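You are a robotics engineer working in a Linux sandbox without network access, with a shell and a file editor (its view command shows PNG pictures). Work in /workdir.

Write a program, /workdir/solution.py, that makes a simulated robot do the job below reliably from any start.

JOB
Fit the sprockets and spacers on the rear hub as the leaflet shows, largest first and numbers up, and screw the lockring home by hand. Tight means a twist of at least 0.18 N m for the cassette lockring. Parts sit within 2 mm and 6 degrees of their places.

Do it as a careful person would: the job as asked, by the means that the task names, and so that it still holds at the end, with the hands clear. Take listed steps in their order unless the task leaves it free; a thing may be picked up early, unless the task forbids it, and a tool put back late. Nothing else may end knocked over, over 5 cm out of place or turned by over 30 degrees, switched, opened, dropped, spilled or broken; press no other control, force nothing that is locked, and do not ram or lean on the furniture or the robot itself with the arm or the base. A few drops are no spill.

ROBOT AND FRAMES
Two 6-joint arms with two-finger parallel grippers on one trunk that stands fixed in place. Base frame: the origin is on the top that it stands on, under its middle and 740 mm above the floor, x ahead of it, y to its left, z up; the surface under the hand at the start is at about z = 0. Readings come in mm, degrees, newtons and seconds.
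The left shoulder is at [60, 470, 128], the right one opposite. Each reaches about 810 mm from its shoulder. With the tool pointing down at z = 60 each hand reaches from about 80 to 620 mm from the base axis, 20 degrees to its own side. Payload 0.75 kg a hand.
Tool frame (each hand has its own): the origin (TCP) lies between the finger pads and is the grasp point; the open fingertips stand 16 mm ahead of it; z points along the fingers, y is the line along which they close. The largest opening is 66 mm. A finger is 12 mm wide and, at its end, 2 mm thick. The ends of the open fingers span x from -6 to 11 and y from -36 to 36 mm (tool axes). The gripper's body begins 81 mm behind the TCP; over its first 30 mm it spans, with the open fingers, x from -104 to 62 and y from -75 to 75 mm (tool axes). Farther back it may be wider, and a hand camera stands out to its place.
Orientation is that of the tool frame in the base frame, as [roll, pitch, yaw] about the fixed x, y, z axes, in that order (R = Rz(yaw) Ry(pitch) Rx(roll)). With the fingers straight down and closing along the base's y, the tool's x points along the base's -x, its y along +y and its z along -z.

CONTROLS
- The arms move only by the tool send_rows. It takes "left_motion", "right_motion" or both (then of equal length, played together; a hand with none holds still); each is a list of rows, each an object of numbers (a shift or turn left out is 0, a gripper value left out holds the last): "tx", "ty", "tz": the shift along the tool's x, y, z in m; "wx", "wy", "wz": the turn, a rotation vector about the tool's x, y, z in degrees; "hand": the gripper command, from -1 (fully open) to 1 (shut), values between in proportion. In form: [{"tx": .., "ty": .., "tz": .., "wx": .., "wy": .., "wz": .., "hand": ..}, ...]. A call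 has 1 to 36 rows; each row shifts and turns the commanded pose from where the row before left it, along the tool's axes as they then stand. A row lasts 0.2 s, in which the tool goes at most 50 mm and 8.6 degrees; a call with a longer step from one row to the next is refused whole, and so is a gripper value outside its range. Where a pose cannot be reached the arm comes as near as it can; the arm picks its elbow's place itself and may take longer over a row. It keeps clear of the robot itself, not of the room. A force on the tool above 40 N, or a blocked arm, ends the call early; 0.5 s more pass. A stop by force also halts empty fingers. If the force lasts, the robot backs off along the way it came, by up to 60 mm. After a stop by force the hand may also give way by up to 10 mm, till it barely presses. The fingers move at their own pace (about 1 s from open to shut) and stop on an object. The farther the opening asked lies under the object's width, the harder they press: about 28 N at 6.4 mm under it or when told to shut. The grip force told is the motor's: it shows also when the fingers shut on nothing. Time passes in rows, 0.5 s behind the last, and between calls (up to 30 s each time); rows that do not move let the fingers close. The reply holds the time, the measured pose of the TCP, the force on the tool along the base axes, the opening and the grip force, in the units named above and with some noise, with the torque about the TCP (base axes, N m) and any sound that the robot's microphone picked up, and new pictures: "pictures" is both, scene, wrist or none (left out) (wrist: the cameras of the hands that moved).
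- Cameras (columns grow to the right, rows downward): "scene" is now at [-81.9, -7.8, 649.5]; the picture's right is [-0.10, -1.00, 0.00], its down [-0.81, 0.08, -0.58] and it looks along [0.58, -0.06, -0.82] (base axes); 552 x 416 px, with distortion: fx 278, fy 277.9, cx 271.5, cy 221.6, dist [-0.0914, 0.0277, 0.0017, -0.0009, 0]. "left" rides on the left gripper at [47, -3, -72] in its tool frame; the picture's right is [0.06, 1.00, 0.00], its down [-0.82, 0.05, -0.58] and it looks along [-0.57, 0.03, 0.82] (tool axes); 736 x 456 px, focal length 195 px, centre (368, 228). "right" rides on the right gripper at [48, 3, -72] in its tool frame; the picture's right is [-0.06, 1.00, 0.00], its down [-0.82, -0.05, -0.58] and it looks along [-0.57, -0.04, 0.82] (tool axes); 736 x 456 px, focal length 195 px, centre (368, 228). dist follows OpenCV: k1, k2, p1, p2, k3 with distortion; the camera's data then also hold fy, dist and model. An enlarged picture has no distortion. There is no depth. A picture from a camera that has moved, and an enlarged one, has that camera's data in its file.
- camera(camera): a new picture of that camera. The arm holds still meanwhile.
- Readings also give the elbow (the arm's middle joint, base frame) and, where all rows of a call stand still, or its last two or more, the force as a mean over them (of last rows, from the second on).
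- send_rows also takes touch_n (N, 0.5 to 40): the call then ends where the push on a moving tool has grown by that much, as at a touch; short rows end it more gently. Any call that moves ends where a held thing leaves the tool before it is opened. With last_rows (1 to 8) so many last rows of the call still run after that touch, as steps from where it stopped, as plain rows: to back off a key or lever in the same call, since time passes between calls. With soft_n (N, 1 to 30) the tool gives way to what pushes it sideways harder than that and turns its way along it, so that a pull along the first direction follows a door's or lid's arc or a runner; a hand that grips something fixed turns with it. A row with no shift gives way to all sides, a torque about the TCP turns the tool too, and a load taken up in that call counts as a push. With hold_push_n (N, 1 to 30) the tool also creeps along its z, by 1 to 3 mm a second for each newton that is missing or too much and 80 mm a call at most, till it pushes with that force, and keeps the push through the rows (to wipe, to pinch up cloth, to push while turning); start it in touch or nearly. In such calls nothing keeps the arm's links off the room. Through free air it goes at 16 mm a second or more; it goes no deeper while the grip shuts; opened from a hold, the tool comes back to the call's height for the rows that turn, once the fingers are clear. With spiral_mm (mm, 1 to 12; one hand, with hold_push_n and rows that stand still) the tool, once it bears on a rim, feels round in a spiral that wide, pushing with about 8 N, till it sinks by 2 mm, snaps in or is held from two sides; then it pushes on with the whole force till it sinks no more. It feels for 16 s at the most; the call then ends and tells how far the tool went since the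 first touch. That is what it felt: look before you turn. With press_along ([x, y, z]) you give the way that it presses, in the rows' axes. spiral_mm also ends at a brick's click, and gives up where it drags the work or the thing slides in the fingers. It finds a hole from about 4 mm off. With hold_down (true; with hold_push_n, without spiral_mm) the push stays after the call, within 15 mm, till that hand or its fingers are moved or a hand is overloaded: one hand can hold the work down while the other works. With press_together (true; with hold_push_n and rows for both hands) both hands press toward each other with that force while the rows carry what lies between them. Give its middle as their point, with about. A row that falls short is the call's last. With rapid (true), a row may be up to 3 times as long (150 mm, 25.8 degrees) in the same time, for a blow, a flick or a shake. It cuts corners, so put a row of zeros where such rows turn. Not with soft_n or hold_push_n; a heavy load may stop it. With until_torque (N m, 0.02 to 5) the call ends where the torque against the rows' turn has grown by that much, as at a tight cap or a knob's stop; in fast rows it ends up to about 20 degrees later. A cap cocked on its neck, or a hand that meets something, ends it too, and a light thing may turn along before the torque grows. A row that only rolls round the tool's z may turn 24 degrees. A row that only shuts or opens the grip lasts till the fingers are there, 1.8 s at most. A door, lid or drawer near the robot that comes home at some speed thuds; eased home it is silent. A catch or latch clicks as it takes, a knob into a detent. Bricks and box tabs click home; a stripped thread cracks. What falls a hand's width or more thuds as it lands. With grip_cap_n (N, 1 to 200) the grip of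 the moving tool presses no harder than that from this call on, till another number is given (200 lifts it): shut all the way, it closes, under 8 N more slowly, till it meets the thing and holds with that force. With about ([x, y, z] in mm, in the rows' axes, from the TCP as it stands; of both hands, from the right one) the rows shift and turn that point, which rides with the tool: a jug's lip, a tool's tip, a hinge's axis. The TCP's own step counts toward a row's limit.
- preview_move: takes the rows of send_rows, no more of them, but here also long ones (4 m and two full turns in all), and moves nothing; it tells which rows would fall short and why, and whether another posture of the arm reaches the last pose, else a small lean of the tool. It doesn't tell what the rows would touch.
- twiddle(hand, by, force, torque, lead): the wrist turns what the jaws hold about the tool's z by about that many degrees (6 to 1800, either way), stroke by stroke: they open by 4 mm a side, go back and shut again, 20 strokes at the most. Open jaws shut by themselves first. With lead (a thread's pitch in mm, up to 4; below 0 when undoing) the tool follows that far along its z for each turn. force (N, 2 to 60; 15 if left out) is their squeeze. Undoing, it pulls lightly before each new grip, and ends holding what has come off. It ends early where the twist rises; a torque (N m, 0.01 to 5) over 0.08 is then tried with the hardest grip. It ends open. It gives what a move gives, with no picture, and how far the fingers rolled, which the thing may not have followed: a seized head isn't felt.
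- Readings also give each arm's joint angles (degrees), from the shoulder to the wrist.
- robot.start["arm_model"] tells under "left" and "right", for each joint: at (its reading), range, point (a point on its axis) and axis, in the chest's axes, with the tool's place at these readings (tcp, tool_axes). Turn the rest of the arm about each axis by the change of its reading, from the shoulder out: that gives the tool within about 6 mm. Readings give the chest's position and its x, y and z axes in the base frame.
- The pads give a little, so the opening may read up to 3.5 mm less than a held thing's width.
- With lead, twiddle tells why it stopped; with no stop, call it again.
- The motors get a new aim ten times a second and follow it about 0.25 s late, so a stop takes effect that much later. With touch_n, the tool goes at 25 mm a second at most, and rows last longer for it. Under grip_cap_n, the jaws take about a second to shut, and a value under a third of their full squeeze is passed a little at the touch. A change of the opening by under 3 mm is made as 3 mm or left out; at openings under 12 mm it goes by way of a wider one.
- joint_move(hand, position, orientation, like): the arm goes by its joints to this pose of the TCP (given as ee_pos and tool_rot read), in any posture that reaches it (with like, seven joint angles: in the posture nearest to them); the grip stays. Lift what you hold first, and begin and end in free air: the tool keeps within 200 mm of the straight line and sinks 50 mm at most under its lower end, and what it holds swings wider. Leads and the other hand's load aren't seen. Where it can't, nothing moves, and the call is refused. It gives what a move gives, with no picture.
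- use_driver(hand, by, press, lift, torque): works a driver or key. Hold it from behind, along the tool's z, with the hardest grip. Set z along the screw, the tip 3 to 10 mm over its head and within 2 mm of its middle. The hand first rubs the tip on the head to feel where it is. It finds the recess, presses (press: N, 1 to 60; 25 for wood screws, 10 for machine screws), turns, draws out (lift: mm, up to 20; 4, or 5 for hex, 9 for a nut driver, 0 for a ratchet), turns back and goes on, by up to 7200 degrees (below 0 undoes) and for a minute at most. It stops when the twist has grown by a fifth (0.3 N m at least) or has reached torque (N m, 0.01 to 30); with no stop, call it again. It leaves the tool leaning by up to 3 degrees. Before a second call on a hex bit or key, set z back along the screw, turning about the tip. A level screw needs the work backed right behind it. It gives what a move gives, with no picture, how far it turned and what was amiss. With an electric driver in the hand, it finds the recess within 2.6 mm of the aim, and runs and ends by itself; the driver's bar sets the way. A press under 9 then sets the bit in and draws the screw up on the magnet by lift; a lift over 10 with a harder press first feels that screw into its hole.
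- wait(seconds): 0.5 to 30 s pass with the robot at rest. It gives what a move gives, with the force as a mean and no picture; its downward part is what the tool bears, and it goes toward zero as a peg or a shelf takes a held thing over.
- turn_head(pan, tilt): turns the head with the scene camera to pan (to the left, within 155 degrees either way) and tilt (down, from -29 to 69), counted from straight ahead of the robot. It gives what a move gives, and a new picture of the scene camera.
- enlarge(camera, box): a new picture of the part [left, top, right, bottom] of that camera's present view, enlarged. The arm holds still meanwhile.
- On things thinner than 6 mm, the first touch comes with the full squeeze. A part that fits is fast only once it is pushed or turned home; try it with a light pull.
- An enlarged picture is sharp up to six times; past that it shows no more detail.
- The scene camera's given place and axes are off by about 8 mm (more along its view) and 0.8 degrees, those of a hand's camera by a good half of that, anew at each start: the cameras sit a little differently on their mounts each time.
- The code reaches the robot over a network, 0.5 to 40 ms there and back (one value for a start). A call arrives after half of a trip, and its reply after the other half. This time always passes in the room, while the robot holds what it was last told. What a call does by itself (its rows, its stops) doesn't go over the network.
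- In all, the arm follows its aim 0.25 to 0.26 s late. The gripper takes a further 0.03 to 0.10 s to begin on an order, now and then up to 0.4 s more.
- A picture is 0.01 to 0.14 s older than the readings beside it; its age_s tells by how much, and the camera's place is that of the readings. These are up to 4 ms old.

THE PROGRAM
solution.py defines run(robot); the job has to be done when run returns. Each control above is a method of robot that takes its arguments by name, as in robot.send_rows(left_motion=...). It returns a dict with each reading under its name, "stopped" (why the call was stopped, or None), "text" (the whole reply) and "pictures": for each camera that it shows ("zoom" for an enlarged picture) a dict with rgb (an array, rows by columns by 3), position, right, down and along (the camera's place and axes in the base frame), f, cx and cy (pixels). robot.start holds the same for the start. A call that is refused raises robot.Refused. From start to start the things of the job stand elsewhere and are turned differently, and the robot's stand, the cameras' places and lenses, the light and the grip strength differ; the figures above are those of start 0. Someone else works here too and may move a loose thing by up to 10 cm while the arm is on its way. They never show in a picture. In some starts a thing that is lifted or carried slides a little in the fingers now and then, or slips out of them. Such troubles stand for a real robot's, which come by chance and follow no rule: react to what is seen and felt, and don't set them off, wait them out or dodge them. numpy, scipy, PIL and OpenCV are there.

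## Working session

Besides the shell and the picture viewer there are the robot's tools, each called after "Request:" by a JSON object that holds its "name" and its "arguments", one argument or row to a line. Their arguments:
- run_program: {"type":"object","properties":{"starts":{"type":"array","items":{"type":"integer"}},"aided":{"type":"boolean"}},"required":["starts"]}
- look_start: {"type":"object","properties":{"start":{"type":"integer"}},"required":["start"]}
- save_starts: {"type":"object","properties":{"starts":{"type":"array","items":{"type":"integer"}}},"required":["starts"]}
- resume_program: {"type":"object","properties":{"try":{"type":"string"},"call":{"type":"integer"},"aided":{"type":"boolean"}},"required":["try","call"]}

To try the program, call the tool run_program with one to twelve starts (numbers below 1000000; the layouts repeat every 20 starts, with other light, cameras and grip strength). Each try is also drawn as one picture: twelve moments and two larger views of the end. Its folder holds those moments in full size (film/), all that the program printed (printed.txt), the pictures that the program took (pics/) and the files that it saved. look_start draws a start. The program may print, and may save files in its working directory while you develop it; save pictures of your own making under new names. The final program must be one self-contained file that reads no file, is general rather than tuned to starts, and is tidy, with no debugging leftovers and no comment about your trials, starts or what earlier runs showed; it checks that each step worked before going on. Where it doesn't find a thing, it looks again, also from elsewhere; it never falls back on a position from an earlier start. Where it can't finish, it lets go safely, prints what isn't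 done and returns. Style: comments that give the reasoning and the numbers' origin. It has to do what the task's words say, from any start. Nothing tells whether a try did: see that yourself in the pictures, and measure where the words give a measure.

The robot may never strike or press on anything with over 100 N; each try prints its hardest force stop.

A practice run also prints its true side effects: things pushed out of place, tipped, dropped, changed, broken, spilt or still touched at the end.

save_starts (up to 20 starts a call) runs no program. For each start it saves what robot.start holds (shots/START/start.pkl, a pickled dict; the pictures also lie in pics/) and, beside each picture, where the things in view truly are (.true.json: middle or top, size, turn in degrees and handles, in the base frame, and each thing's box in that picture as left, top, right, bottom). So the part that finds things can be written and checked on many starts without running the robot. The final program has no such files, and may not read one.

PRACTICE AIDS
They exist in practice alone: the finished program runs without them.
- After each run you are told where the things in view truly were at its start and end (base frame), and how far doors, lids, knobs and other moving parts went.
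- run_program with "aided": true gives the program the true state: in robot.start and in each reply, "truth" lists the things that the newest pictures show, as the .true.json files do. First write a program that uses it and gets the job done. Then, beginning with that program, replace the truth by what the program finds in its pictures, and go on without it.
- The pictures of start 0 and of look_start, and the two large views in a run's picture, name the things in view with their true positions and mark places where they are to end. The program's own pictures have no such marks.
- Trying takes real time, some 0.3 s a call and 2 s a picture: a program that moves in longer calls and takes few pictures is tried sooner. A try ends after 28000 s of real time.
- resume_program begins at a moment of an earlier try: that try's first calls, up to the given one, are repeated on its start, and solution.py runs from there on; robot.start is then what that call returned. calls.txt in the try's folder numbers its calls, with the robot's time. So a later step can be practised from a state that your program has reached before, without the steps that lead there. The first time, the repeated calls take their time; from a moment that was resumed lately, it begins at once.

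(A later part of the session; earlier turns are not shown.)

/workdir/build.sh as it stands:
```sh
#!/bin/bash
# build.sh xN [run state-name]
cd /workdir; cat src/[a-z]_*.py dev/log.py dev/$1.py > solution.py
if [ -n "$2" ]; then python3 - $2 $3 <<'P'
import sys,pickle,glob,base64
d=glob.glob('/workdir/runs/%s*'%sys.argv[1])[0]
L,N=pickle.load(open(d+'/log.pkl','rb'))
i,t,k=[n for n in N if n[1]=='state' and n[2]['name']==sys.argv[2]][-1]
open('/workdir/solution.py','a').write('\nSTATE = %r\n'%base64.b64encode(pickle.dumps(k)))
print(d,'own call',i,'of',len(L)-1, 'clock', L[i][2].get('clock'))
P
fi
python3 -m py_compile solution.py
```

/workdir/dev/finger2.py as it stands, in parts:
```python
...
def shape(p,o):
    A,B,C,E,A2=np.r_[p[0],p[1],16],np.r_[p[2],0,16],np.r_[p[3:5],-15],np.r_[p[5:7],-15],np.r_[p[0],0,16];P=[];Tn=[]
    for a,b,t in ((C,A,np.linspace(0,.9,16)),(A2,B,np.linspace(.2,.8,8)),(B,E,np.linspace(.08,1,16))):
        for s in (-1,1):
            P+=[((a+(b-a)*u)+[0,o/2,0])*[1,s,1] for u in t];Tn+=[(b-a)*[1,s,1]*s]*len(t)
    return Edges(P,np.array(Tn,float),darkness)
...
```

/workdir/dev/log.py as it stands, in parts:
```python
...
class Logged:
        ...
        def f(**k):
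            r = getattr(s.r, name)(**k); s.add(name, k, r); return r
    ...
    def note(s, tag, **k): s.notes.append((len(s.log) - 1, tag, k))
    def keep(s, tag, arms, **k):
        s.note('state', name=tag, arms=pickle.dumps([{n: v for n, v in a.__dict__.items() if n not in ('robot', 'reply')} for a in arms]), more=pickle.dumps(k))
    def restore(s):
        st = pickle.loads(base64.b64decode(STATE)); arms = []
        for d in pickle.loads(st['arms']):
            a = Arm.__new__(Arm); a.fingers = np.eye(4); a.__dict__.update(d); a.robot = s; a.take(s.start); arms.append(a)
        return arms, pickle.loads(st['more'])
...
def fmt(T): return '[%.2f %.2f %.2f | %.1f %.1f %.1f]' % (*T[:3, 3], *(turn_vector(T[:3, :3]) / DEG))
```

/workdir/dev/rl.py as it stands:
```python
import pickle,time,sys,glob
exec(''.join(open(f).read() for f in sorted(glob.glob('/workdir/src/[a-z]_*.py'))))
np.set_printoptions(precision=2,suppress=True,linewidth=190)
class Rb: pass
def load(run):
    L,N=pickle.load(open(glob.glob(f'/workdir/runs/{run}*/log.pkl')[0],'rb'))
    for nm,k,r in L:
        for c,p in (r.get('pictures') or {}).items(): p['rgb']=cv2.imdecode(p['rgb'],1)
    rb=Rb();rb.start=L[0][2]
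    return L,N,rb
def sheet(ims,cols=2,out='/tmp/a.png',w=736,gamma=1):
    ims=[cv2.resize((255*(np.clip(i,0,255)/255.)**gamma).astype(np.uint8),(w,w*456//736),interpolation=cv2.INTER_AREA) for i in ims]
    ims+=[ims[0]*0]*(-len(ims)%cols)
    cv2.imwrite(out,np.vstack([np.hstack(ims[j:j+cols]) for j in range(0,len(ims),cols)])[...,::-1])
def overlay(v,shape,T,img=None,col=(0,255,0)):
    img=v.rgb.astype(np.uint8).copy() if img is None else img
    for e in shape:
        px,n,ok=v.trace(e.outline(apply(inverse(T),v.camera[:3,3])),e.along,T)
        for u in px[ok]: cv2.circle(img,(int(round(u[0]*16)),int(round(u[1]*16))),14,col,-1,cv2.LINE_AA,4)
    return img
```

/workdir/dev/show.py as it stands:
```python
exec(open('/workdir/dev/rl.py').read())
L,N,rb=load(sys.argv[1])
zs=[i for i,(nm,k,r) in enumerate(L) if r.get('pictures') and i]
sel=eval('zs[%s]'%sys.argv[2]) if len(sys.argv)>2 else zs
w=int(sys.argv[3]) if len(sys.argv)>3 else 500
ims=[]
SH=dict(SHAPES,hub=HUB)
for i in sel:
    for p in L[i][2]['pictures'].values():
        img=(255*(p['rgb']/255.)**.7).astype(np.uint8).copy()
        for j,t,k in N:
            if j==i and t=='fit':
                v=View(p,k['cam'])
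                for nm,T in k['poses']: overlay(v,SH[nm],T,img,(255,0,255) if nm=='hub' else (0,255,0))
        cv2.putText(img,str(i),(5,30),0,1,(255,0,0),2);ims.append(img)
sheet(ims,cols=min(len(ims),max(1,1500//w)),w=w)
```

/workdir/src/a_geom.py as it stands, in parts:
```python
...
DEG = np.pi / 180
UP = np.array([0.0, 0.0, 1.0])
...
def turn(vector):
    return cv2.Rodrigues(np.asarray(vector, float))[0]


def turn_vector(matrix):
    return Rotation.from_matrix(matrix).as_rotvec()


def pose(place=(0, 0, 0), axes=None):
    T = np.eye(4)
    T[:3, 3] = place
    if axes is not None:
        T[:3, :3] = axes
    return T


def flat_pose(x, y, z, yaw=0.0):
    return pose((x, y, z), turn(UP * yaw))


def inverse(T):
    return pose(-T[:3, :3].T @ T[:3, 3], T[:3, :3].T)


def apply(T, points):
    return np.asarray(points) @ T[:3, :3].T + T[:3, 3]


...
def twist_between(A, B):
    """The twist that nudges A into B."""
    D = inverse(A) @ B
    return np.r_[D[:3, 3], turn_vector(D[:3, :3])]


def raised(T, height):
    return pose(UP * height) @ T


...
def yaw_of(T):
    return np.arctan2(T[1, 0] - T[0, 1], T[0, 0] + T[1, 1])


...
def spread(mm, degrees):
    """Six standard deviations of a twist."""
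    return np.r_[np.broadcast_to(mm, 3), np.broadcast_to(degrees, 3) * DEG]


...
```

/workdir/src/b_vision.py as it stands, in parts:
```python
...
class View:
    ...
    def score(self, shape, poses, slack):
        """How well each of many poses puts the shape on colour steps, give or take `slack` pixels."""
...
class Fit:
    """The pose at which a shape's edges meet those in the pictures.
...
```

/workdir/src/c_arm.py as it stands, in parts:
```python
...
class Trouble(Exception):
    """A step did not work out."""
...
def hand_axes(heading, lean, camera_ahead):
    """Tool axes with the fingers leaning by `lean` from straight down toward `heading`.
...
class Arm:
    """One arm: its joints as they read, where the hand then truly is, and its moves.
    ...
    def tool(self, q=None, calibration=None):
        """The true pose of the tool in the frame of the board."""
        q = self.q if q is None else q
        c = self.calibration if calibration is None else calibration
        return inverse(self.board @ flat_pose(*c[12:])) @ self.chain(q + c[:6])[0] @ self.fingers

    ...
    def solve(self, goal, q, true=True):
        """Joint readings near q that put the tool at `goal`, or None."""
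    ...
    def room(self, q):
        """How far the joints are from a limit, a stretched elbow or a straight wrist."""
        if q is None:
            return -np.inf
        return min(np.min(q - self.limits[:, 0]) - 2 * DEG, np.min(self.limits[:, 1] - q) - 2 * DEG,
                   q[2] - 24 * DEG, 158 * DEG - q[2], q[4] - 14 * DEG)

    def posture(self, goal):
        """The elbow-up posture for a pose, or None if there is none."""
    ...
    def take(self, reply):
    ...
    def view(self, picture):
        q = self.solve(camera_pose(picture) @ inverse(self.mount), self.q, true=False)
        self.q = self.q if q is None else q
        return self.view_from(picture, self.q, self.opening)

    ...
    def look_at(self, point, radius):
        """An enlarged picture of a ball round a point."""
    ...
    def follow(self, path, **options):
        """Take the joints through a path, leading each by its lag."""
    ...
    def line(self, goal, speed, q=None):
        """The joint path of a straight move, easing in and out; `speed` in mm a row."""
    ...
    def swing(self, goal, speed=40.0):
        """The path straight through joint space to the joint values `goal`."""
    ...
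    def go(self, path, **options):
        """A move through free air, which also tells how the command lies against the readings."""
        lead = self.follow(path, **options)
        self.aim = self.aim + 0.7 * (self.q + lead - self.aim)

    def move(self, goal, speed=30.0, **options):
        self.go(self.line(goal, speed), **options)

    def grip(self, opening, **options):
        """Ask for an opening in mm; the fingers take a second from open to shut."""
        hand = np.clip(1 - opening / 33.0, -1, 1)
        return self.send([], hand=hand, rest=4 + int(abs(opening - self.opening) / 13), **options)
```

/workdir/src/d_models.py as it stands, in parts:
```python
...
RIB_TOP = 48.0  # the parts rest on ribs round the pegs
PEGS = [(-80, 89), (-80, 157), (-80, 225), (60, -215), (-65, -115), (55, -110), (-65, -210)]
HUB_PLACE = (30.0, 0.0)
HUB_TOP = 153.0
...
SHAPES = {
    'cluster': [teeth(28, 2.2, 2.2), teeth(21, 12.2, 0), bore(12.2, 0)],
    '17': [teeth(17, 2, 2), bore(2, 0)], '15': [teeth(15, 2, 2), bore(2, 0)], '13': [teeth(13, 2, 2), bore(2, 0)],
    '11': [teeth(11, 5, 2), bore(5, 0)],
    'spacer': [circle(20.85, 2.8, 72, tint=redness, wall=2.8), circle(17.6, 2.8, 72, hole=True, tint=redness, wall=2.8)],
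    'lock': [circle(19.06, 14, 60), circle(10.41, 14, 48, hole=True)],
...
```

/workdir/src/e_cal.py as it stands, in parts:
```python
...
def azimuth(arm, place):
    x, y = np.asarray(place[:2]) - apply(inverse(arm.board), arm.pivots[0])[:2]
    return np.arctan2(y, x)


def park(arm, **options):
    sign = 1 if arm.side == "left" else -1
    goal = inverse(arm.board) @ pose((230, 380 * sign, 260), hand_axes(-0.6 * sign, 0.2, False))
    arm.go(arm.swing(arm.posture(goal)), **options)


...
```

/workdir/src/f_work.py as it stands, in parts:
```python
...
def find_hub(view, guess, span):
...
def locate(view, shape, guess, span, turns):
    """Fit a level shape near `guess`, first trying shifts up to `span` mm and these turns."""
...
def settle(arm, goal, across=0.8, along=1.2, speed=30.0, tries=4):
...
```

```bash
cd /workdir && cat >> src/c_arm.py <<'E'

    def through(self, poses, **options):
        """Command a row for each pose, whether or not the hand can follow."""
        q, path = self.q, []
        for goal in poses:
            q = self.solve(goal, q)
            if self.room(q) < -1 * DEG:
                raise Trouble("the %s arm cannot reach that far" % self.side)
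            path.append(q)
        self.follow(path, **options)
E
cat > dev/x6.py <<'E'
def measure(robot, a, name, held, hub):
    v = a.look_at((a.tool() @ held)[:3, 3], 42); f = Fit([(v, SHAPES[name])], a.tool() @ held, spread(2, 4), (2, 1.2, .7, .4, .4)); held = inverse(a.tool()) @ f.pose
    g = find_hub(v, hub, 2.4); robot.note('fit', cam=v.camera, poses=[(name, f.pose), ('hub', g.pose)])
    print(' seen', fmt(inverse(g.pose) @ f.pose), 'hub', fmt(g.pose), 'share %.2f %.2f' % (f.share, g.share))
    return held, flat_pose(*g.pose[:2, 3], HUB_TOP)
def experiment(robot):
    (L, R), k = robot.restore(); held = k['held']
    a = R; name = '15'; hub = flat_pose(*HUB_PLACE, HUB_TOP)
    hd = azimuth(a, HUB_PLACE) - 25 * DEG; F = flat_pose(0, 0, 0, hd)
    def at(s, e, z, tilt): return hub @ F @ pose((s, e, z), turn((0, -tilt * DEG, 0))) @ inverse(F) @ inverse(held)
    def show(tag): print('  %-6s' % tag, fmt(inverse(hub @ F) @ a.tool() @ held @ F), a.force, (a.aim - a.q) / DEG)
    def seg(A, B, n): return [at(*(np.array(A) + (np.array(B) - A) * (i + 1) / n)) for i in range(n)]
    for e in (0, 1, -1, 2, -2, 0):
        held, hub = measure(robot, a, name, held, hub)
        print('TARGET', e)
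        A, B, C, D, E = (-2.5, e, 7, 9), (-2.5, e, -3, 9), (1.5, e, -4, 9), (1, e / 2, -5, 0), (0, 0, -9, 0)
        a.move(at(*A), 10); a.move(at(-2.5, e, 5, 9), 10); show('hover')
        a.through(seg((-2.5, e, 5, 9), B, 5)); show('down')
        a.through(seg(B, C, 5)); show('slide')
        a.through(seg(C, D, 6)); show('level')
        a.through(seg(D, E, 3)); show('push')
        held, hub = measure(robot, a, name, held, hub)
        a.follow(a.line(raised(a.tool(), 165 - (a.tool() @ held)[2, 3]), 5))
E
./build.sh x6 013 hover
```

```text
/workdir/runs/013_start4 own call 17 of 18 clock None
```

Request:
{"name": "resume_program", "arguments": {
  "try": "013_start4",
  "call": 48
}}

```text
start 4: the program ran to its end; ended at 192 s after 54 calls; force stops 0; side effects: cs is still touched; picture: runs/015_start4/film.png
truly, at the start (base frame, mm): sprocket cluster middle [285.0, 195.0, 54.0], turned -90.0 degrees; spacer ring middle [160.0, 245.0, 50.0], turned -90.0 degrees; seventeen-tooth sprocket middle [300.0, -195.0, 49.0], turned -90.0 degrees; spacer ring middle [160.0, 177.0, 50.0], turned -90.0 degrees; fifteen-tooth sprocket middle [175.0, -95.0, 49.0], turned -90.0 degrees; spacer ring middle [160.0, 109.0, 50.0], turned -90.0 degrees; thirteen-tooth sprocket middle [295.0, -90.0, 49.0], turned -90.0 degrees; collared sprocket middle [175.0, -190.0, 51.0], turned -90.0 degrees; cassette lockring middle [158.0, 20.0, 37.0], turned -90.0 degrees; rear hub middle [270.0, 20.0, 92.0], turned -90.0 degrees; cassette work board middle [240.0, 20.0, 26.0], turned -90.0 degrees; cassette leaflet middle [517.0, 79.0, 133.0], turned -85.0 degrees
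truly, at the end (base frame, mm): sprocket cluster middle [285.0, 195.0, 54.0], turned -90.0 degrees; spacer ring middle [160.0, 245.0, 50.0], turned -90.0 degrees; seventeen-tooth sprocket middle [300.0, -195.0, 49.0], turned -90.0 degrees; spacer ring middle [160.0, 177.0, 50.0], turned -90.0 degrees; fifteen-tooth sprocket middle [271.0, 21.0, 162.0], turned -90.0 degrees; spacer ring middle [160.0, 109.0, 50.0], turned -90.0 degrees; collared sprocket middle [175.0, -190.0, 51.0], turned -90.0 degrees; cassette lockring middle [158.0, 20.0, 37.0], turned -90.0 degrees; rear hub middle [271.0, 21.0, 92.0], turned -90.0 degrees; cassette work board middle [240.0, 20.0, 26.0], turned -90.0 degrees; cassette leaflet middle [517.0, 79.0, 133.0], turned -85.0 degrees
 0.72 -0.02 -0.5   0.07]
  slide  [-1.67 0.04 -0.02 | 0.2 -9.2 -0.2] [ -6.2 -15.5   3.2] [-0.5   1.28 -0.6   0.32 -0.37 -0.62]
  level  [0.24 -0.66 -5.34 | 0.3 -0.2 0.2] [-2.2 -8.4 -2.9] [-0.08  0.96 -0.97 -0.    0.78  0.  ]
  push   [0.58 -0.02 -7.26 | -0.0 -0.1 0.0] [0.2 1.1 6. ] [ 0.13  0.62  0.54 -0.07 -0.28  0.17]
 seen [0.38 0.39 -7.25 | -0.4 0.3 0.0] hub [31.16 1.30 153.01 | -0.0 -0.0 0.1] share 0.69 0.63
 seen [-0.19 -0.39 8.57 | -1.6 0.2 -0.2] hub [31.55 1.25 152.99 | -0.0 -0.0 -0.1] share 0.92 0.70
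TARGET 2
  hover  [-2.45 2.67 5.72 | 0.2 -9.0 0.0] [2.4 8.4 0.9] [ 0.11 -0.59  0.3   0.07 -0.09 -0.05]
  down   [-1.95 0.15 0.56 | -0.0 -9.4 -0.1] [-0.1 -2.4  5.9] [ 0.15  0.98  0.27  0.11 -0.18  0.07]
  slide  [-1.56 0.16 0.05 | 0.0 -9.3 -0.4] [ -5.2 -16.1   4.6] [-0.26  1.49 -0.91  0.46 -0.33 -0.66]
  level  [0.32 0.26 -6.60 | 0.1 0.1 0.0] [-2.7 -8.2 -2.5] [-0.03  0.74 -0.78 -0.01  0.48 -0.01]
  push   [0.64 -0.03 -7.39 | 0.1 -0.0 -0.1] [1.1 2.2 7.3] [ 0.07  0.26  0.59 -0.19 -0.32  0.13]
 seen [0.14 0.44 -6.97 | -0.3 0.5 -0.0] hub [31.32 1.19 153.00 | -0.0 -0.0 -0.1] share 0.75 0.62
 seen [-0.91 -0.65 7.49 | -0.8 0.9 -0.2] hub [31.55 1.12 153.00 | -0.0 -0.0 0.0] share 0.89 0.69
TARGET -2
  hover  [-2.64 -1.88 5.05 | 0.2 -9.0 -0.4] [ 2.2  6.5 -0.1] [ 0.02 -0.6   0.28 -0.08 -0.1  -0.11]
  down   [-2.37 -1.31 1.12 | 0.1 -9.5 -0.1] [-1.8 -0.6  6.3] [-0.28  0.93  0.39  0.29 -0.15 -0.31]
  slide  [-1.51 0.05 -0.00 | 0.1 -9.3 0.0] [ -6.7 -14.5   3.7] [-0.6   1.22 -0.54  0.43 -0.3  -0.59]
  level  [0.11 -0.14 -4.46 | 0.0 -0.4 0.2] [-2.2 -7.5 -2.7] [-0.31  0.92 -0.81  0.41  0.63 -0.29]
  push   [0.28 -0.07 -6.35 | -0.1 -0.6 0.0] [1.3 3.1 3.5] [-0.    0.94  0.07  0.41  0.19 -0.25]
 seen [0.26 -0.23 -5.83 | 3.4 -3.6 0.0] hub [31.06 1.27 153.00 | -0.0 -0.0 -0.0] share 0.71 0.57
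 seen [-0.62 -1.80 9.84 | 2.5 -3.6 -0.0] hub [31.21 0.79 153.01 | -0.0 -0.0 0.0] share 0.85 0.67
TARGET 0
  hover  [-3.05 -0.92 4.75 | 0.1 -9.0 -0.1] [-0.4  0.  -0.7] [-0.09  0.12  0.17  0.09 -0.02  0.03]
  down   [-1.44 0.02 0.18 | -0.0 -9.3 0.1] [-0.9 -0.1  9.3] [ 0.12  0.72  0.6   0.05 -0.24  0.19]
  slide  [-1.15 0.04 0.17 | 0.0 -9.3 -0.1] [ -6.  -14.3   4.3] [-0.38  1.35 -0.71  0.41 -0.11 -0.46]
  level  [1.04 -0.36 -5.71 | -0.1 -0.3 0.2] [-2.7 -8.7 -2.6] [-0.16  0.79 -0.81  0.38  0.69 -0.01]
  push   [0.95 0.39 -7.20 | -0.0 -0.5 0.3] [-1.3 -5.9  2.1] [-0.02  0.62  0.21  0.18  0.27  0.15]
 seen [0.23 0.41 -7.00 | 0.1 -0.5 0.2] hub [31.27 1.35 153.01 | -0.0 -0.0 -0.0] share 0.77 0.64
```

```bash
cd /workdir && head -24 runs/015*/printed.txt
```

```text
 seen [-0.98 -1.32 6.34 | -0.3 1.0 -0.2] hub [30.91 0.23 153.01 | -0.0 -0.0 0.1] share 0.84 0.67
TARGET 0
  hover  [-2.85 0.01 6.94 | 0.0 -8.9 -0.2] [0.3 1.5 0.1] [-0.1  -0.13  0.36 -0.16 -0.23  0.08]
  down   [-1.85 -0.15 -0.09 | 0.0 -9.3 -0.2] [-0.9  0.5  5.5] [-0.16  0.75  0.49  0.18 -0.28 -0.24]
  slide  [-0.28 0.42 0.29 | 0.5 -9.1 -0.4] [ -6.2 -16.1   4.7] [-0.24  1.18 -0.33 -0.16 -0.37 -0.37]
  level  [0.71 0.05 -6.88 | 0.0 -0.0 0.1] [-2.5 -6.  -3. ] [-0.11  0.6  -0.65  0.11  0.51 -0.08]
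  push   [1.55 0.63 -6.97 | -0.1 -0.2 0.1] [-0.1 -1.5  3.9] [ 0.11  0.45  0.83 -0.   -0.34  0.17]
 seen [0.26 0.28 -6.69 | 0.4 -0.8 -0.2] hub [31.18 1.33 152.99 | -0.0 -0.0 0.1] share 0.74 0.51
 seen [-0.64 0.55 8.25 | -0.3 -0.3 -0.2] hub [31.38 1.09 153.00 | -0.0 -0.0 -0.0] share 0.86 0.56
TARGET 1
  hover  [-2.17 1.19 4.77 | -0.1 -9.0 0.1] [2.5 9.6 0.7] [ 0.12 -0.63  0.31 -0.1  -0.1   0.12]
  down   [-1.69 0.20 -0.12 | 0.2 -9.7 -0.3] [-0.5  0.8  6. ] [ 0.11  0.93  0.06  0.6   0.24 -0.72]
  slide  [-1.44 0.21 -0.18 | 0.2 -9.2 -0.4] [ -5.7 -15.8   5.3] [-0.31  1.38 -0.75  0.27 -0.3  -0.68]
  level  [0.15 -0.20 -5.82 | 0.1 -0.2 0.1] [-0.7 -4.7 -3. ] [-0.09  0.9  -0.95  0.16  0.67 -0.14]
  push   [0.08 -0.02 -7.51 | 0.3 -0.3 -0.1] [1.5 3.1 2.5] [ 0.13  0.69  0.13 -0.1   0.14 -0.15]
 seen [0.01 -0.18 -7.45 | 2.4 -1.9 -0.1] hub [31.12 1.15 153.00 | -0.0 -0.0 -0.1] share 0.72 0.54
 seen [-0.92 -1.51 8.06 | 2.2 -1.8 -0.5] hub [31.42 1.15 153.01 | -0.0 -0.0 0.0] share 0.84 0.68
TARGET -1
  hover  [-3.78 -1.03 5.23 | -0.0 -8.9 -0.1] [ 1.3  1.1 -0.1] [ 0.09  0.01  0.23 -0.09 -0.14 -0.01]
  down   [-1.99 -0.48 0.67 | 0.0 -9.2 -0.1] [-0.5  2.3  3.5] [-0.2   0.72  0.72 -0.02 -0.5   0.07]
  slide  [-1.67 0.04 -0.02 | 0.2 -9.2 -0.2] [ -6.2 -15.5   3.2] [-0.5   1.28 -0.6   0.32 -0.37 -0.62]
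  level  [0.24 -0.66 -5.34 | 0.3 -0.2 0.2] [-2.2 -8.4 -2.9] [-0.08  0.96 -0.97 -0.    0.78  0.  ]
  push   [0.58 -0.02 -7.26 | -0.0 -0.1 0.0] [0.2 1.1 6. ] [ 0.13  0.62  0.54 -0.07 -0.28  0.17]
 seen [0.38 0.39 -7.25 | -0.4 0.3 0.0] hub [31.16 1.30 153.01 | -0.0 -0.0 0.1] share 0.69 0.63
```

```bash
cd /workdir && cat > src/g_job.py <<'E'


class Part:
    """A ring-shaped part.  Its origin is the middle of its underside.

    `pad` is the point of the tool (x, z) that is brought to `hold`, a point of the part
    (along the hand's heading, across it, up).  `width` is the opening when it is held.
    """

    def __init__(self, name, shape, radius, seat, side, pad, hold, width, lean, enter):
        self.name, self.shape, self.radius, self.seat, self.side = name, shape, radius, seat, side
        self.pad, self.hold, self.width, self.lean, self.enter = pad, np.array(hold, float), width, lean * DEG, enter
        self.pose = None

    def grip_pose(self, heading):
        axes = hand_axes(heading, self.lean, True)
        point = self.pose[:3, 3] + turn(UP * heading) @ self.hold
        return pose(point - axes @ [self.pad[0], 0, self.pad[1]], axes)


def parts():
    return [
        Part('cluster', SHAPES['cluster'], 59, 120, 'left', (-1.7, 16), (-4.5, 29.9, 7.0), 27, 15, 6),
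        Part('spacer', SHAPES['spacer'], 21, 132, 'left', (3, 11), (0, 0, 1.4), 41, 24, 8),
        Part('17', SHAPES['17'], 36, 135, 'right', (9.3, 11), (-13.5, 0, 1), 65, 22, 8),
        Part('spacer', SHAPES['spacer'], 21, 137, 'left', (3, 11), (0, 0, 1.4), 41, 24, 8),
        Part('15', SHAPES['15'], 32, 140, 'right', (3, 11), (0, 0, 1), 62, 24, 7),
        Part('spacer', SHAPES['spacer'], 21, 142, 'left', (3, 11), (0, 0, 1.4), 41, 24, 5),
        Part('13', SHAPES['13'], 28, 145, 'right', (3, 11), (0, 0, 1), 54, 24, 5),
        Part('11', SHAPES['11'], 24, 147, 'right', (3, 12), (0, 0, 4), 46, 24, 4)]
E
cat > dev/x7.py <<'E'
def held_fit(robot, a, part, held, tag):
    T = a.tool() @ held
    v = a.look_at(T[:3, 3], part.radius + 8); f = Fit([(v, part.shape)], T, spread(2, 4), (2, 1.2, .7, .4, .4))
    robot.note('fit', cam=v.camera, poses=[(part.name, f.pose)])
    print(' %-8s' % tag, fmt(f.pose), 'share %.2f' % f.share, 'open', a.opening, 'moved', twist_between(T, f.pose) / spread(1, 1))
    return inverse(a.tool()) @ f.pose, v
def pick(robot, a, part, heading):
    G = part.grip_pose(heading); opening = min(66, part.width + 10)
    back = turn(UP * heading) @ [-4.0 * (part.name == '17'), 0, 0]
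    a.go(a.swing(a.posture(raised(G, 140))), hand=1 - opening / 33)
    a.move(raised(G, 25))
    v = a.look_at(part.pose[:3, 3], part.radius + 10); f = locate(v, part.shape, part.pose, 4, (0,) if part.name == 'spacer' else (-6, -3, 0, 3, 6))
    print(' located', fmt(f.pose), f.found, '%.2f' % f.share); robot.note('fit', cam=v.camera, poses=[(part.name, f.pose)])
    part.pose = flat_pose(*f.pose[:2, 3], part.pose[2, 3], yaw_of(f.pose))
    G = part.grip_pose(heading)
    settle(a, pose(back) @ raised(G, 12), 0.7, 3)
    if part.name == '17': settle(a, pose(back) @ G, 1.0, 1.5, 10)
    settle(a, G, 1.0, 1.2, 10, 2)
    a.grip(0)
    held, v = held_fit(robot, a, part, inverse(a.tool()) @ part.pose, 'gripped')
    a.move(raised(a.tool(), 25), 10)
    a.move(raised(a.tool(), 105))
    return held_fit(robot, a, part, held, 'lifted')[0]
def thread(robot, a, part, held, hub):
    hd = azimuth(a, HUB_PLACE) + (25 if a.side == 'left' else -25) * DEG; F = flat_pose(0, 0, 0, hd)
    if part.name == 'spacer':
        now = a.tool() @ held; held = held @ flat_pose(0, 0, 0, np.arctan2(*a.tool()[1::-1, 0]) - hd - yaw_of(now))
    def at(s, e, z, tilt): return hub @ F @ pose((s, e, z), turn((0, -tilt * DEG, 0))) @ inverse(F) @ inverse(held)
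    def show(tag): print('  %-6s' % tag, fmt(inverse(hub @ F) @ a.tool() @ held @ F), a.force)
    def seg(A, B, n): return [at(*(np.array(A) + (np.array(B) - A) * (i + 1) / n)) for i in range(n)]
    a.move(at(-2.5, 0, 25, 9)); a.move(at(-2.5, 0, 9, 9), 10)
    held, v = held_fit(robot, a, part, held, 'hover')
    if part.name != 'cluster':
        g = find_hub(v, hub, 2.4); print('  hub', fmt(g.pose), '%.2f' % g.share)
    A, B, C, D, E = (-2.5, 0, 6, 9), (-2.5, 0, -3, 9), (0.7, 0, -4, 9), (0.7, 0, -4, 0), (0, 0, -part.enter - 1, 0)
    a.move(at(*A), 10); show('hover')
    a.through(seg(A, B, 5)); show('down')
    a.through(seg(B, C, 4)); show('slide')
    a.through(seg(C, D, 6)); show('level')
    a.through(seg(D, E, 3)); show('push')
    held, v = held_fit(robot, a, part, held, 'on')
    a.grip(min(66, part.width + 8))
    T = a.tool()
    if part.name == '17': T = pose(turn(UP * hd) @ [-4.0, 0, 0]) @ T; a.move(T, 10)
    a.move(raised(T, 25), 10)
    v = a.look_at(hub[:3, 3], part.radius + 12)
    g = find_hub(v, hub, 2.4); print('  hub', fmt(g.pose), '%.2f' % g.share)
    poses = np.array([flat_pose(*g.pose[:2, 3], z) for z in np.arange(part.seat - 1, 156, 1.0)])
    f = Fit([(v, part.shape[:2 if part.name == 'cluster' else 1])], poses[v.score(part.shape[:1], poses, 2).argmax()], spread((1, 1, 3), 3), (1, .7, .4, .4))
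    print(' SEATED', fmt(f.pose), part.seat, '%.2f' % f.share); robot.note('fit', cam=v.camera, poses=[(part.name, f.pose), ('hub', g.pose)])
    a.move(raised(a.tool(), 25))
    return flat_pose(*g.pose[:2, 3], HUB_TOP) if g.share > .4 else hub
def experiment(robot):
    (L, R), k = robot.restore()
    for a in (L, R): a.take(robot.wait(seconds=0.5))
    P = parts(); hub = k.get('hub', flat_pose(*HUB_PLACE, HUB_TOP))
    for part, peg in zip(P, [(45, 175), PEGS[0], PEGS[3], PEGS[1], PEGS[4], PEGS[2], PEGS[5], PEGS[6]]): part.pose = flat_pose(*peg, RIB_TOP)
    for i, part in list(enumerate(P))[k.get('i', 0):]:
        robot.keep('p%d' % i, (L, R), i=i, hub=hub)
        a = L if part.side == 'left' else R; print('==', part.name)
        heading = azimuth(a, HUB_PLACE) + (25 if a.side == 'left' else -25) * DEG
        if part.name == 'spacer': heading = -12 * DEG
        held = pick(robot, a, part, heading)
        robot.keep('h%d' % i, (L, R), i=i, hub=hub, held=held)
        hub = thread(robot, a, part, held, hub)
        if i < 7 and P[i + 1].side != part.side: park(a)
    park(R); robot.keep('stack', (L, R), hub=hub)
E
python3 - <<'E'
s=open('/workdir/src/e_cal.py').read()
s=s.replace("goal = inverse(arm.board) @ pose((230, 380 * sign, 260), hand_axes(-0.6 * sign, 0.2, False))","goal = inverse(arm.board) @ pose((270, 280 * sign, 230), hand_axes(-0.2 * sign, 0.35, True))")
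open('/workdir/src/e_cal.py','w').write(s)
E
cat > /tmp/m.py <<'E'
exec(open('/workdir/dev/rl.py').read())
L,N,rb=load('012_start0')
for bx,by in((240,20),(240,70),(340,20),(340,70)):
  for side,s in(('left',1),('right',-1)):
    a=Arm(rb,side);a.board=flat_pose(bx,by,0)
    print(side,bx,by,'park',a.posture(inverse(a.board) @ pose((270, 280 * s, 230), hand_axes(-0.2 * s, 0.35, True)))/DEG)
    for part, peg in zip(parts(), [(45, 175), PEGS[0], PEGS[3], PEGS[1], PEGS[4], PEGS[2], PEGS[5], PEGS[6]]):
        if part.side!=side: continue
        hd=azimuth(a,HUB_PLACE)+s*25*DEG;part.pose=flat_pose(*peg,48);o=[]
        for G in(part.grip_pose(-12*DEG if part.name=='spacer' else hd),):
            for h in(0,140):
                q=a.posture(raised(G,h));o.append(None if q is None else np.round(q[2:]/DEG))
        part.pose=flat_pose(30,0,178);q=a.posture(part.grip_pose(hd));o.append(None if q is None else np.round(q[2:]/DEG))
        print('  ',part.name,*o)
E
python3 /tmp/m.py
```

```text
left 240 20 park [  50.97  -24.97  116.43  -13.2    73.2  -138.44]
   cluster [ 127.   -3.   41. -171.] [ 108.   -2.   69. -172.] [  78.   -6.   74. -154.]
   spacer [118. -30.  52. -86.] [102. -24.  75. -99.] [  85.  -13.   62. -146.]
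   spacer [132. -32.  49. -84.] [ 115.  -24.   75. -100.] [  85.  -13.   62. -146.]
   spacer [145. -32.  48. -85.] [ 126.  -24.   77. -101.] [  85.  -13.   62. -146.]
right 240 20 park [  50.99  -25.01  116.46  -13.21   73.22 -138.37]
   17 [ 134.   -8.   29. -164.] [ 117.   -4.   58. -169.] [  78.  -12.   66. -146.]
   15 [ 123.  -26.   36. -122.] [ 107.  -17.   62. -135.] [  75.  -13.   65. -147.]
   13 [ 114.  -15.   34. -149.] [  98.  -10.   59. -156.] [  75.  -13.   65. -147.]
   11 [ 142.  -26.   34. -125.] [ 123.  -15.   63. -140.] [  74.  -13.   66. -147.]
left 240 70 park [  50.97  -24.97  116.43  -13.2    73.2  -138.44]
   cluster None None [  90.   -7.   71. -154.]
   spacer [129. -31.  49. -84.] [112. -24.  75. -99.] [  97.  -14.   60. -144.]
   spacer [142. -32.  48. -84.] [ 123.  -24.   76. -101.] [  97.  -14.   60. -144.]
   spacer [154. -31.  49. -87.] [ 132.  -23.   80. -104.] [  97.  -14.   60. -144.]
right 240 70 park [  50.99  -25.01  116.46  -13.21   73.22 -138.37]
   17 [ 126.  -10.   31. -160.] [ 110.   -6.   58. -165.] [  62.  -11.   72. -148.]
   15 [ 113.  -24.   39. -125.] [  97.  -16.   63. -137.] [  58.  -12.   71. -149.]
   13 [ 103.  -14.   37. -149.] [  87.  -10.   61. -156.] [  58.  -12.   71. -149.]
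   11 [ 133.  -25.   34. -126.] [ 115.  -16.   62. -139.] [  57.  -12.   72. -149.]
left 340 20 park [  50.97  -24.97  116.43  -13.2    73.2  -138.44]
   cluster [ 112.   -2.   45. -172.] [  94.   -2.   71. -173.] [  61.   -6.   80. -155.]
   spacer [ 114.  -29.   46. -102.] [  98.  -22.   70. -115.] [  70.  -13.   67. -148.]
   spacer [ 128.  -30.   41. -103.] [ 111.  -21.   67. -118.] [  70.  -13.   67. -148.]
   spacer [ 140.  -30.   38. -109.] [ 122.  -20.   66. -125.] [  70.  -13.   67. -148.]
right 340 20 park [  50.99  -25.01  116.46  -13.21   73.22 -138.37]
   17 [ 119.   -6.   32. -168.] [ 103.   -4.   59. -171.] [  62.  -11.   72. -148.]
   15 [ 115.  -22.   37. -130.] [  99.  -15.   61. -141.] [  58.  -12.   71. -149.]
   13 [  99.  -13.   38. -153.] [  83.   -9.   62. -158.] [  58.  -12.   71. -149.]
   11 [ 133.  -20.   31. -138.] [ 115.  -12.   59. -150.] [  57.  -12.   72. -149.]
left 340 70 park [  50.97  -24.97  116.43  -13.2    73.2  -138.44]
   cluster None None [  75.   -6.   75. -154.]
   spacer [ 124.  -30.   43. -103.] [ 108.  -22.   68. -117.] [  83.  -13.   63. -146.]
   spacer [ 137.  -31.   39. -107.] [ 119.  -20.   66. -123.] [  83.  -13.   63. -146.]
   spacer [ 148.  -28.   35. -117.] [ 128.  -17.   66. -133.] [  83.  -13.   63. -146.]
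right 340 70 park [  50.99  -25.01  116.46  -13.21   73.22 -138.37]
   17 [ 112.   -7.   35. -164.] [  96.   -5.   60. -168.] [  41.  -11.   80. -150.]
   15 [ 105.  -21.   40. -132.] [  89.  -15.   64. -142.] [  33.  -11.   82. -152.]
   13 [  88.  -12.   43. -153.] [  71.   -9.   66. -158.] [  33.  -11.   82. -152.]
   11 [ 124.  -20.   33. -137.] [ 107.  -13.   60. -148.] [  31.  -11.   83. -152.]
```

```bash
cd /workdir && sed -i "s/(25 if a.side == 'left' else -25)/(40 if a.side == 'left' else -33)/g" dev/x7.py && sed -i "s/65, 22, 8/65, 25, 8/; s/62, 24, 7/62, 28, 7/; s/54, 24, 5/54, 28, 5/; s/46, 24, 4/46, 28, 4/" src/g_job.py && ./build.sh x7 012_start4 cal
```

```text
/workdir/runs/012_start4 own call 32 of 32 clock 82.0
```

Request:
{"name": "resume_program", "arguments": {
  "try": "012_start4",
  "call": 32
}}

```text
start 4: the program ran to its end; ended at 143 s after 42 calls; force stops 1, the hardest at 40 N; side effects: cs board is still touched; picture: runs/016_start4/film.png
truly, at the start (base frame, mm): sprocket cluster middle [285.0, 195.0, 54.0], turned -90.0 degrees; spacer ring middle [160.0, 245.0, 50.0], turned -90.0 degrees; seventeen-tooth sprocket middle [300.0, -195.0, 49.0], turned -90.0 degrees; spacer ring middle [160.0, 177.0, 50.0], turned -90.0 degrees; fifteen-tooth sprocket middle [175.0, -95.0, 49.0], turned -90.0 degrees; spacer ring middle [160.0, 109.0, 50.0], turned -90.0 degrees; thirteen-tooth sprocket middle [295.0, -90.0, 49.0], turned -90.0 degrees; collared sprocket middle [175.0, -190.0, 51.0], turned -90.0 degrees; cassette lockring middle [158.0, 20.0, 37.0], turned -90.0 degrees; rear hub middle [270.0, 20.0, 92.0], turned -90.0 degrees; cassette work board middle [240.0, 20.0, 26.0], turned -90.0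 degrees; cassette leaflet middle [517.0, 79.0, 133.0], turned -85.0 degrees
truly, at the end (base frame, mm): sprocket cluster middle [154.0, 48.0, 48.0], turned -97.0 degrees; spacer ring middle [161.0, 259.0, 50.0], turned -91.0 degrees; seventeen-tooth sprocket middle [292.0, -184.0, 49.0], turned -91.0 degrees; spacer ring middle [159.0, 191.0, 50.0], turned -91.0 degrees; fifteen-tooth sprocket middle [169.0, -81.0, 49.0], turned -91.0 degrees; spacer ring middle [157.0, 116.0, 45.0], turned -101.0 degrees; thirteen-tooth sprocket middle [289.0, -78.0, 49.0], turned -91.0 degrees; collared sprocket middle [167.0, -176.0, 51.0], turned -91.0 degrees; cassette lockring middle [149.0, 28.0, 37.0], turned -92.0 degrees; cassette work board middle [236.0, 32.0, 26.0], turned -91.0 degrees; rear hub middle [266.0, 32.0, 92.0], turned -91.0 degrees; cassette leaflet middle [517.0, 79.0, 133.0], turned -85.0 degrees; spares tin middle [560.0, -465.0, 28.0], turned -96.0 degrees
== cluster
 located [44.79 175.04 48.39 | -0.0 -0.1 0.0] 335 0.85
   settle [-1.04 -0.54 -0.67]
   settle [-0.79  0.88 -1.53]
   settle [-0.06  0.59 -0.81]
   settle [0.74 0.01 2.17]
   settle [ 0.64 -0.13  0.25]
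 gripped  [44.60 175.28 48.93 | -0.0 -0.3 -0.5] share 0.20 open 27.5 moved [-0.19  0.24  0.93 -0.01 -0.27 -0.47]
 lifted   [43.01 178.74 175.23 | 0.5 -0.1 -0.5] share 0.11 open 27.5 moved [-0.08  0.28 -0.19 -0.02 -0.38 -0.07]
 hover    [28.35 -1.07 163.57 | -4.4 -7.7 0.4] share 0.15 open 27.5 moved [-0.1  -0.04 -0.57 -0.62  0.63  0.26]
  hover  [-1.82 -1.94 7.89 | -0.2 -9.2 -0.2] [-0.2 -0.9  0.9]
  down   [-2.12 0.08 2.48 | 0.0 -9.5 -0.1] [-2.9  3.   9.9]
  slide  [-1.63 0.04 2.52 | -0.0 -9.6 -0.5] [-5.8 10.5  8.7]
  level  [0.40 -0.94 1.54 | -0.5 -0.8 -0.4] [-4.7  7.4  3.3]
  push   [0.73 -0.98 1.53 | -0.6 -1.0 -0.1] [ 0.9 -1.2 12.7]
 on       [30.12 -1.62 154.24 | -1.3 -0.8 0.1] share 0.09 open 27.5 moved [-0.14 -0.43 -0.3  -0.31 -0.15  0.22]
  hub [29.82 -1.82 153.00 | -0.0 0.0 -0.0] 0.21
 SEATED [30.00 -1.89 132.95 | -0.3 -0.1 0.2] 120 0.15
== spacer
 located [-80.11 85.57 47.74 | 0.1 -0.1 2.4] 67 0.47
   settle [-0.76 -0.16  0.71]
   settle [1.07 0.34 0.71]
   settle [ 0.77  0.46 -0.1 ]
   settle [ 0.51  0.48 -0.59]
   settle [ 1.01 -2.87  5.1 ]
   settle [-0.22 -0.54 -1.13]
 gripped  [-80.10 85.67 46.26 | -0.4 -0.6 2.4] share 0.15 open 32.5 moved [ 0.01  0.1  -1.74 -0.44 -0.63 -0.03]
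Traceback (most recent call last):
  File "solution.py", line 809, in run
    try: experiment(r)
         ~~~~~~~~~~^^^
  File "solution.py", line 875, in experiment
    held = pick(robot, a, part, heading)
  File "solution.py", line 834, in pick
    a.move(raised(a.tool(), 105))
    ~~~~~~^^^^^^^^^^^^^^^^^^^^^^^
  File "solution.py", line 535, in move
    self.go(self.line(goal, speed), **options)
    ~~~~~~~^^^^^^^^^^^^^^^^^^^^^^^^^^^^^^^^^^^
  File "solution.py", line 531, in go
    lead = self.follow(path, **options)
  File "solution.py", line 502, in follow
    raise Trouble("the %s arm was stopped: %s" % (self.side, stopped))
<run_path>.Trouble: the left arm was stopped: stopped in row 4 (left hand): the force on the tool passed its limit at 40 N (the readings are from after the stop); the commanded pose is now the measured one
```

```bash
cd /workdir && grep -v settle runs/016*/printed.txt | head -90; python3 dev/show.py 016 : 300
```

```text
== cluster
 located [44.79 175.04 48.39 | -0.0 -0.1 0.0] 335 0.85
 gripped  [44.60 175.28 48.93 | -0.0 -0.3 -0.5] share 0.20 open 27.5 moved [-0.19  0.24  0.93 -0.01 -0.27 -0.47]
 lifted   [43.01 178.74 175.23 | 0.5 -0.1 -0.5] share 0.11 open 27.5 moved [-0.08  0.28 -0.19 -0.02 -0.38 -0.07]
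 hover    [28.35 -1.07 163.57 | -4.4 -7.7 0.4] share 0.15 open 27.5 moved [-0.1  -0.04 -0.57 -0.62  0.63  0.26]
  hover  [-1.82 -1.94 7.89 | -0.2 -9.2 -0.2] [-0.2 -0.9  0.9]
  down   [-2.12 0.08 2.48 | 0.0 -9.5 -0.1] [-2.9  3.   9.9]
  slide  [-1.63 0.04 2.52 | -0.0 -9.6 -0.5] [-5.8 10.5  8.7]
  level  [0.40 -0.94 1.54 | -0.5 -0.8 -0.4] [-4.7  7.4  3.3]
  push   [0.73 -0.98 1.53 | -0.6 -1.0 -0.1] [ 0.9 -1.2 12.7]
 on       [30.12 -1.62 154.24 | -1.3 -0.8 0.1] share 0.09 open 27.5 moved [-0.14 -0.43 -0.3  -0.31 -0.15  0.22]
  hub [29.82 -1.82 153.00 | -0.0 0.0 -0.0] 0.21
 SEATED [30.00 -1.89 132.95 | -0.3 -0.1 0.2] 120 0.15
== spacer
 located [-80.11 85.57 47.74 | 0.1 -0.1 2.4] 67 0.47
 gripped  [-80.10 85.67 46.26 | -0.4 -0.6 2.4] share 0.15 open 32.5 moved [ 0.01  0.1  -1.74 -0.44 -0.63 -0.03]
Traceback (most recent call last):
  File "solution.py", line 809, in run
    try: experiment(r)
         ~~~~~~~~~~^^^
  File "solution.py", line 875, in experiment
    held = pick(robot, a, part, heading)
  File "solution.py", line 834, in pick
    a.move(raised(a.tool(), 105))
    ~~~~~~^^^^^^^^^^^^^^^^^^^^^^^
  File "solution.py", line 535, in move
    self.go(self.line(goal, speed), **options)
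    ~~~~~~~^^^^^^^^^^^^^^^^^^^^^^^^^^^^^^^^^^^
  File "solution.py", line 531, in go
    lead = self.follow(path, **options)
  File "solution.py", line 502, in follow
    raise Trouble("the %s arm was stopped: %s" % (self.side, stopped))
<run_path>.Trouble: the left arm was stopped: stopped in row 4 (left hand): the force on the tool passed its limit at 40 N (the readings are from after the stop); the commanded pose is now the measured one
```

View /tmp/a.png

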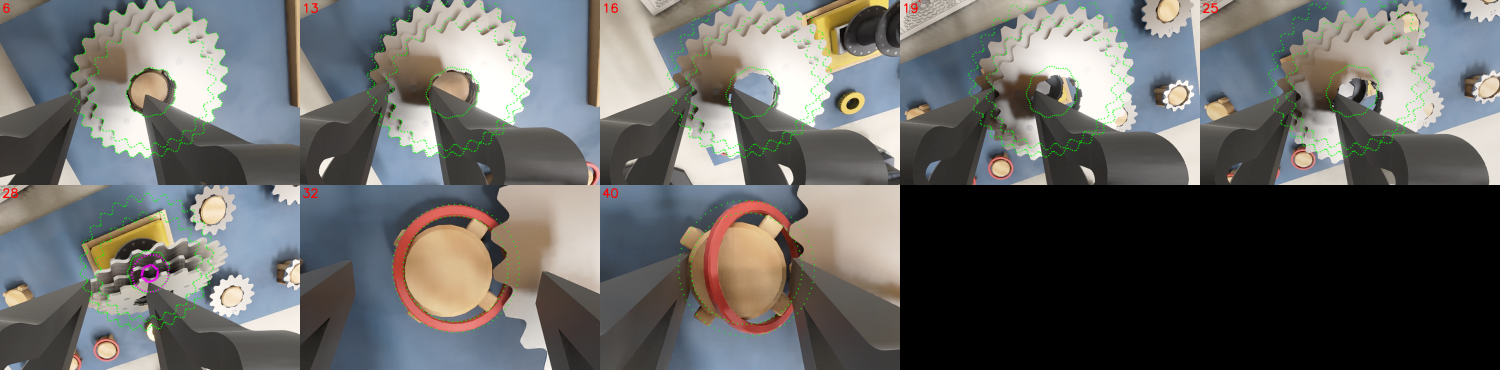

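```bash
cd /workdir && python3 dev/show.py 016 :4 736
```

```text
(no output)
```

View /tmp/a.png

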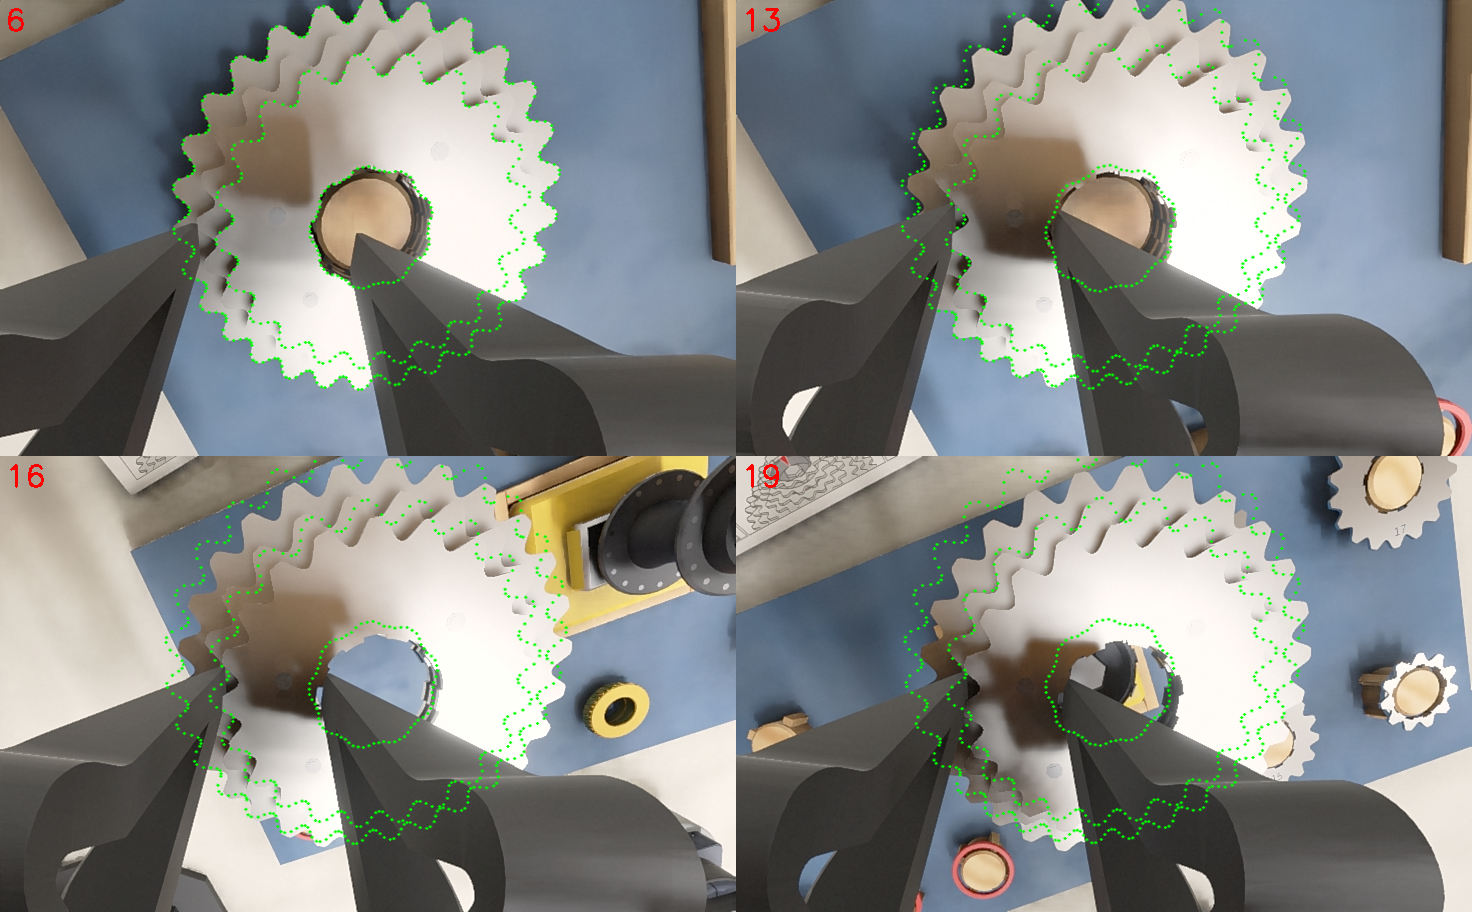

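```bash
cd /workdir && cat > /tmp/m.py <<'E'
exec(open('/workdir/dev/rl.py').read())
L,N,rb=load('016');st=[k for i,t,k in N if t=='state'][0]
a=Arm.__new__(Arm);a.__dict__.update(pickle.loads(st['arms'])[0]);ims=[]
rng=np.random.default_rng(0);hd=azimuth(a,HUB_PLACE)+40*DEG;F=flat_pose(0,0,0,hd)
for i,t,k in [n for n in N if n[1]=='fit'][1:5]:
    a.take(L[i][2]);v=a.view(L[i][2]['pictures']['zoom']);T=k['poses'][0][1];sh=SHAPES['cluster']
    P=np.array([T@F@pose((0,30,10))@pose(rng.normal(size=3)*1.5,turn(rng.normal(size=3)*[3,9,4]*DEG))@pose((0,-30,-10))@inverse(F) for _ in range(6000)])
    t0=time.time();s=v.score(sh,P,3);fs=[Fit([(v,sh)],T,spread(6,12),(3,2,1.2,.7,.4,.4),P[j]) for j in np.argsort(-s)[:8]];f=max(fs,key=lambda f:f.found)
    D=inverse(F)@inverse(T)@f.pose@F
    print(i,[g.found for g in fs],f.share,D[:3,3],turn_vector(D[:3,:3])/DEG,'tip corners in part',apply(inverse(f.pose@F)@a.tool(),[(x,y*13.75,16) for y in(-1,1) for x in(-1.7,8.3)]).ravel(),time.time()-t0)
    ims.append(overlay(v,sh,f.pose))
sheet(ims,w=500)
E
python3 /tmp/m.py
```

```text
Traceback (most recent call last):
  File "/tmp/m.py", line 6, in <module>
    a.take(L[i][2]);v=a.view(L[i][2]['pictures']['zoom']);T=k['poses'][0][1];sh=SHAPES['cluster']
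    ~~~~~~^^^^^^^^^
  File "<string>", line 434, in take
KeyError: 'left_tool_rot'
```

```bash
cd /workdir && sed -i "s/a.take(L\[i\]\[2\]);/a.take([r for _,_,r in L[:i] if 'left_tool_rot' in r][-1]);/" /tmp/m.py && python3 /tmp/m.py
```

```text
13 [np.int64(268), np.int64(268), np.int64(266), np.int64(267), np.int64(268), np.int64(267), np.int64(269), np.int64(268)] 0.8790849673202614 [-1.47 -0.96 -0.47] [-0.96 -0.37 -1.57] tip corners in part [-6.02 42.63  6.45  3.66 42.98  8.96 -4.96 15.15  6.24  4.71 15.5   8.74] 0.7075445652008057
16 [np.int64(261), np.int64(260), np.int64(260), np.int64(261), np.int64(260), np.int64(259), np.int64(261), np.int64(259)] 0.8392282958199357 [-3.13 -2.7  -0.89] [-1.24 -0.1  -1.4 ] tip corners in part [-6.01 42.67  6.59  3.68 42.99  9.06 -5.03 15.19  6.38  4.65 15.51  8.86] 0.5956311225891113
19 [np.int64(269), np.int64(268), np.int64(67), np.int64(51), np.int64(81), np.int64(270), np.int64(69), np.int64(100)] 0.8626198083067093 [-5.04 -3.84 -0.34] [-0.49 -0.34 -1.73] tip corners in part [-6.06 42.65  6.57  3.63 42.98  9.04 -5.07 15.17  6.37  4.61 15.49  8.85] 0.5884714126586914
25 [np.int64(249), np.int64(57), np.int64(70), np.int64(66), np.int64(68), np.int64(65), np.int64(47), np.int64(56)] 0.8032258064516129 [-7.62 -4.88  0.12] [-0.6   0.9  -2.12] tip corners in part [-6.01 42.69  6.37  3.63 43.04  8.99 -4.94 15.21  6.09  4.7  15.56  8.71] 0.6401991844177246
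```

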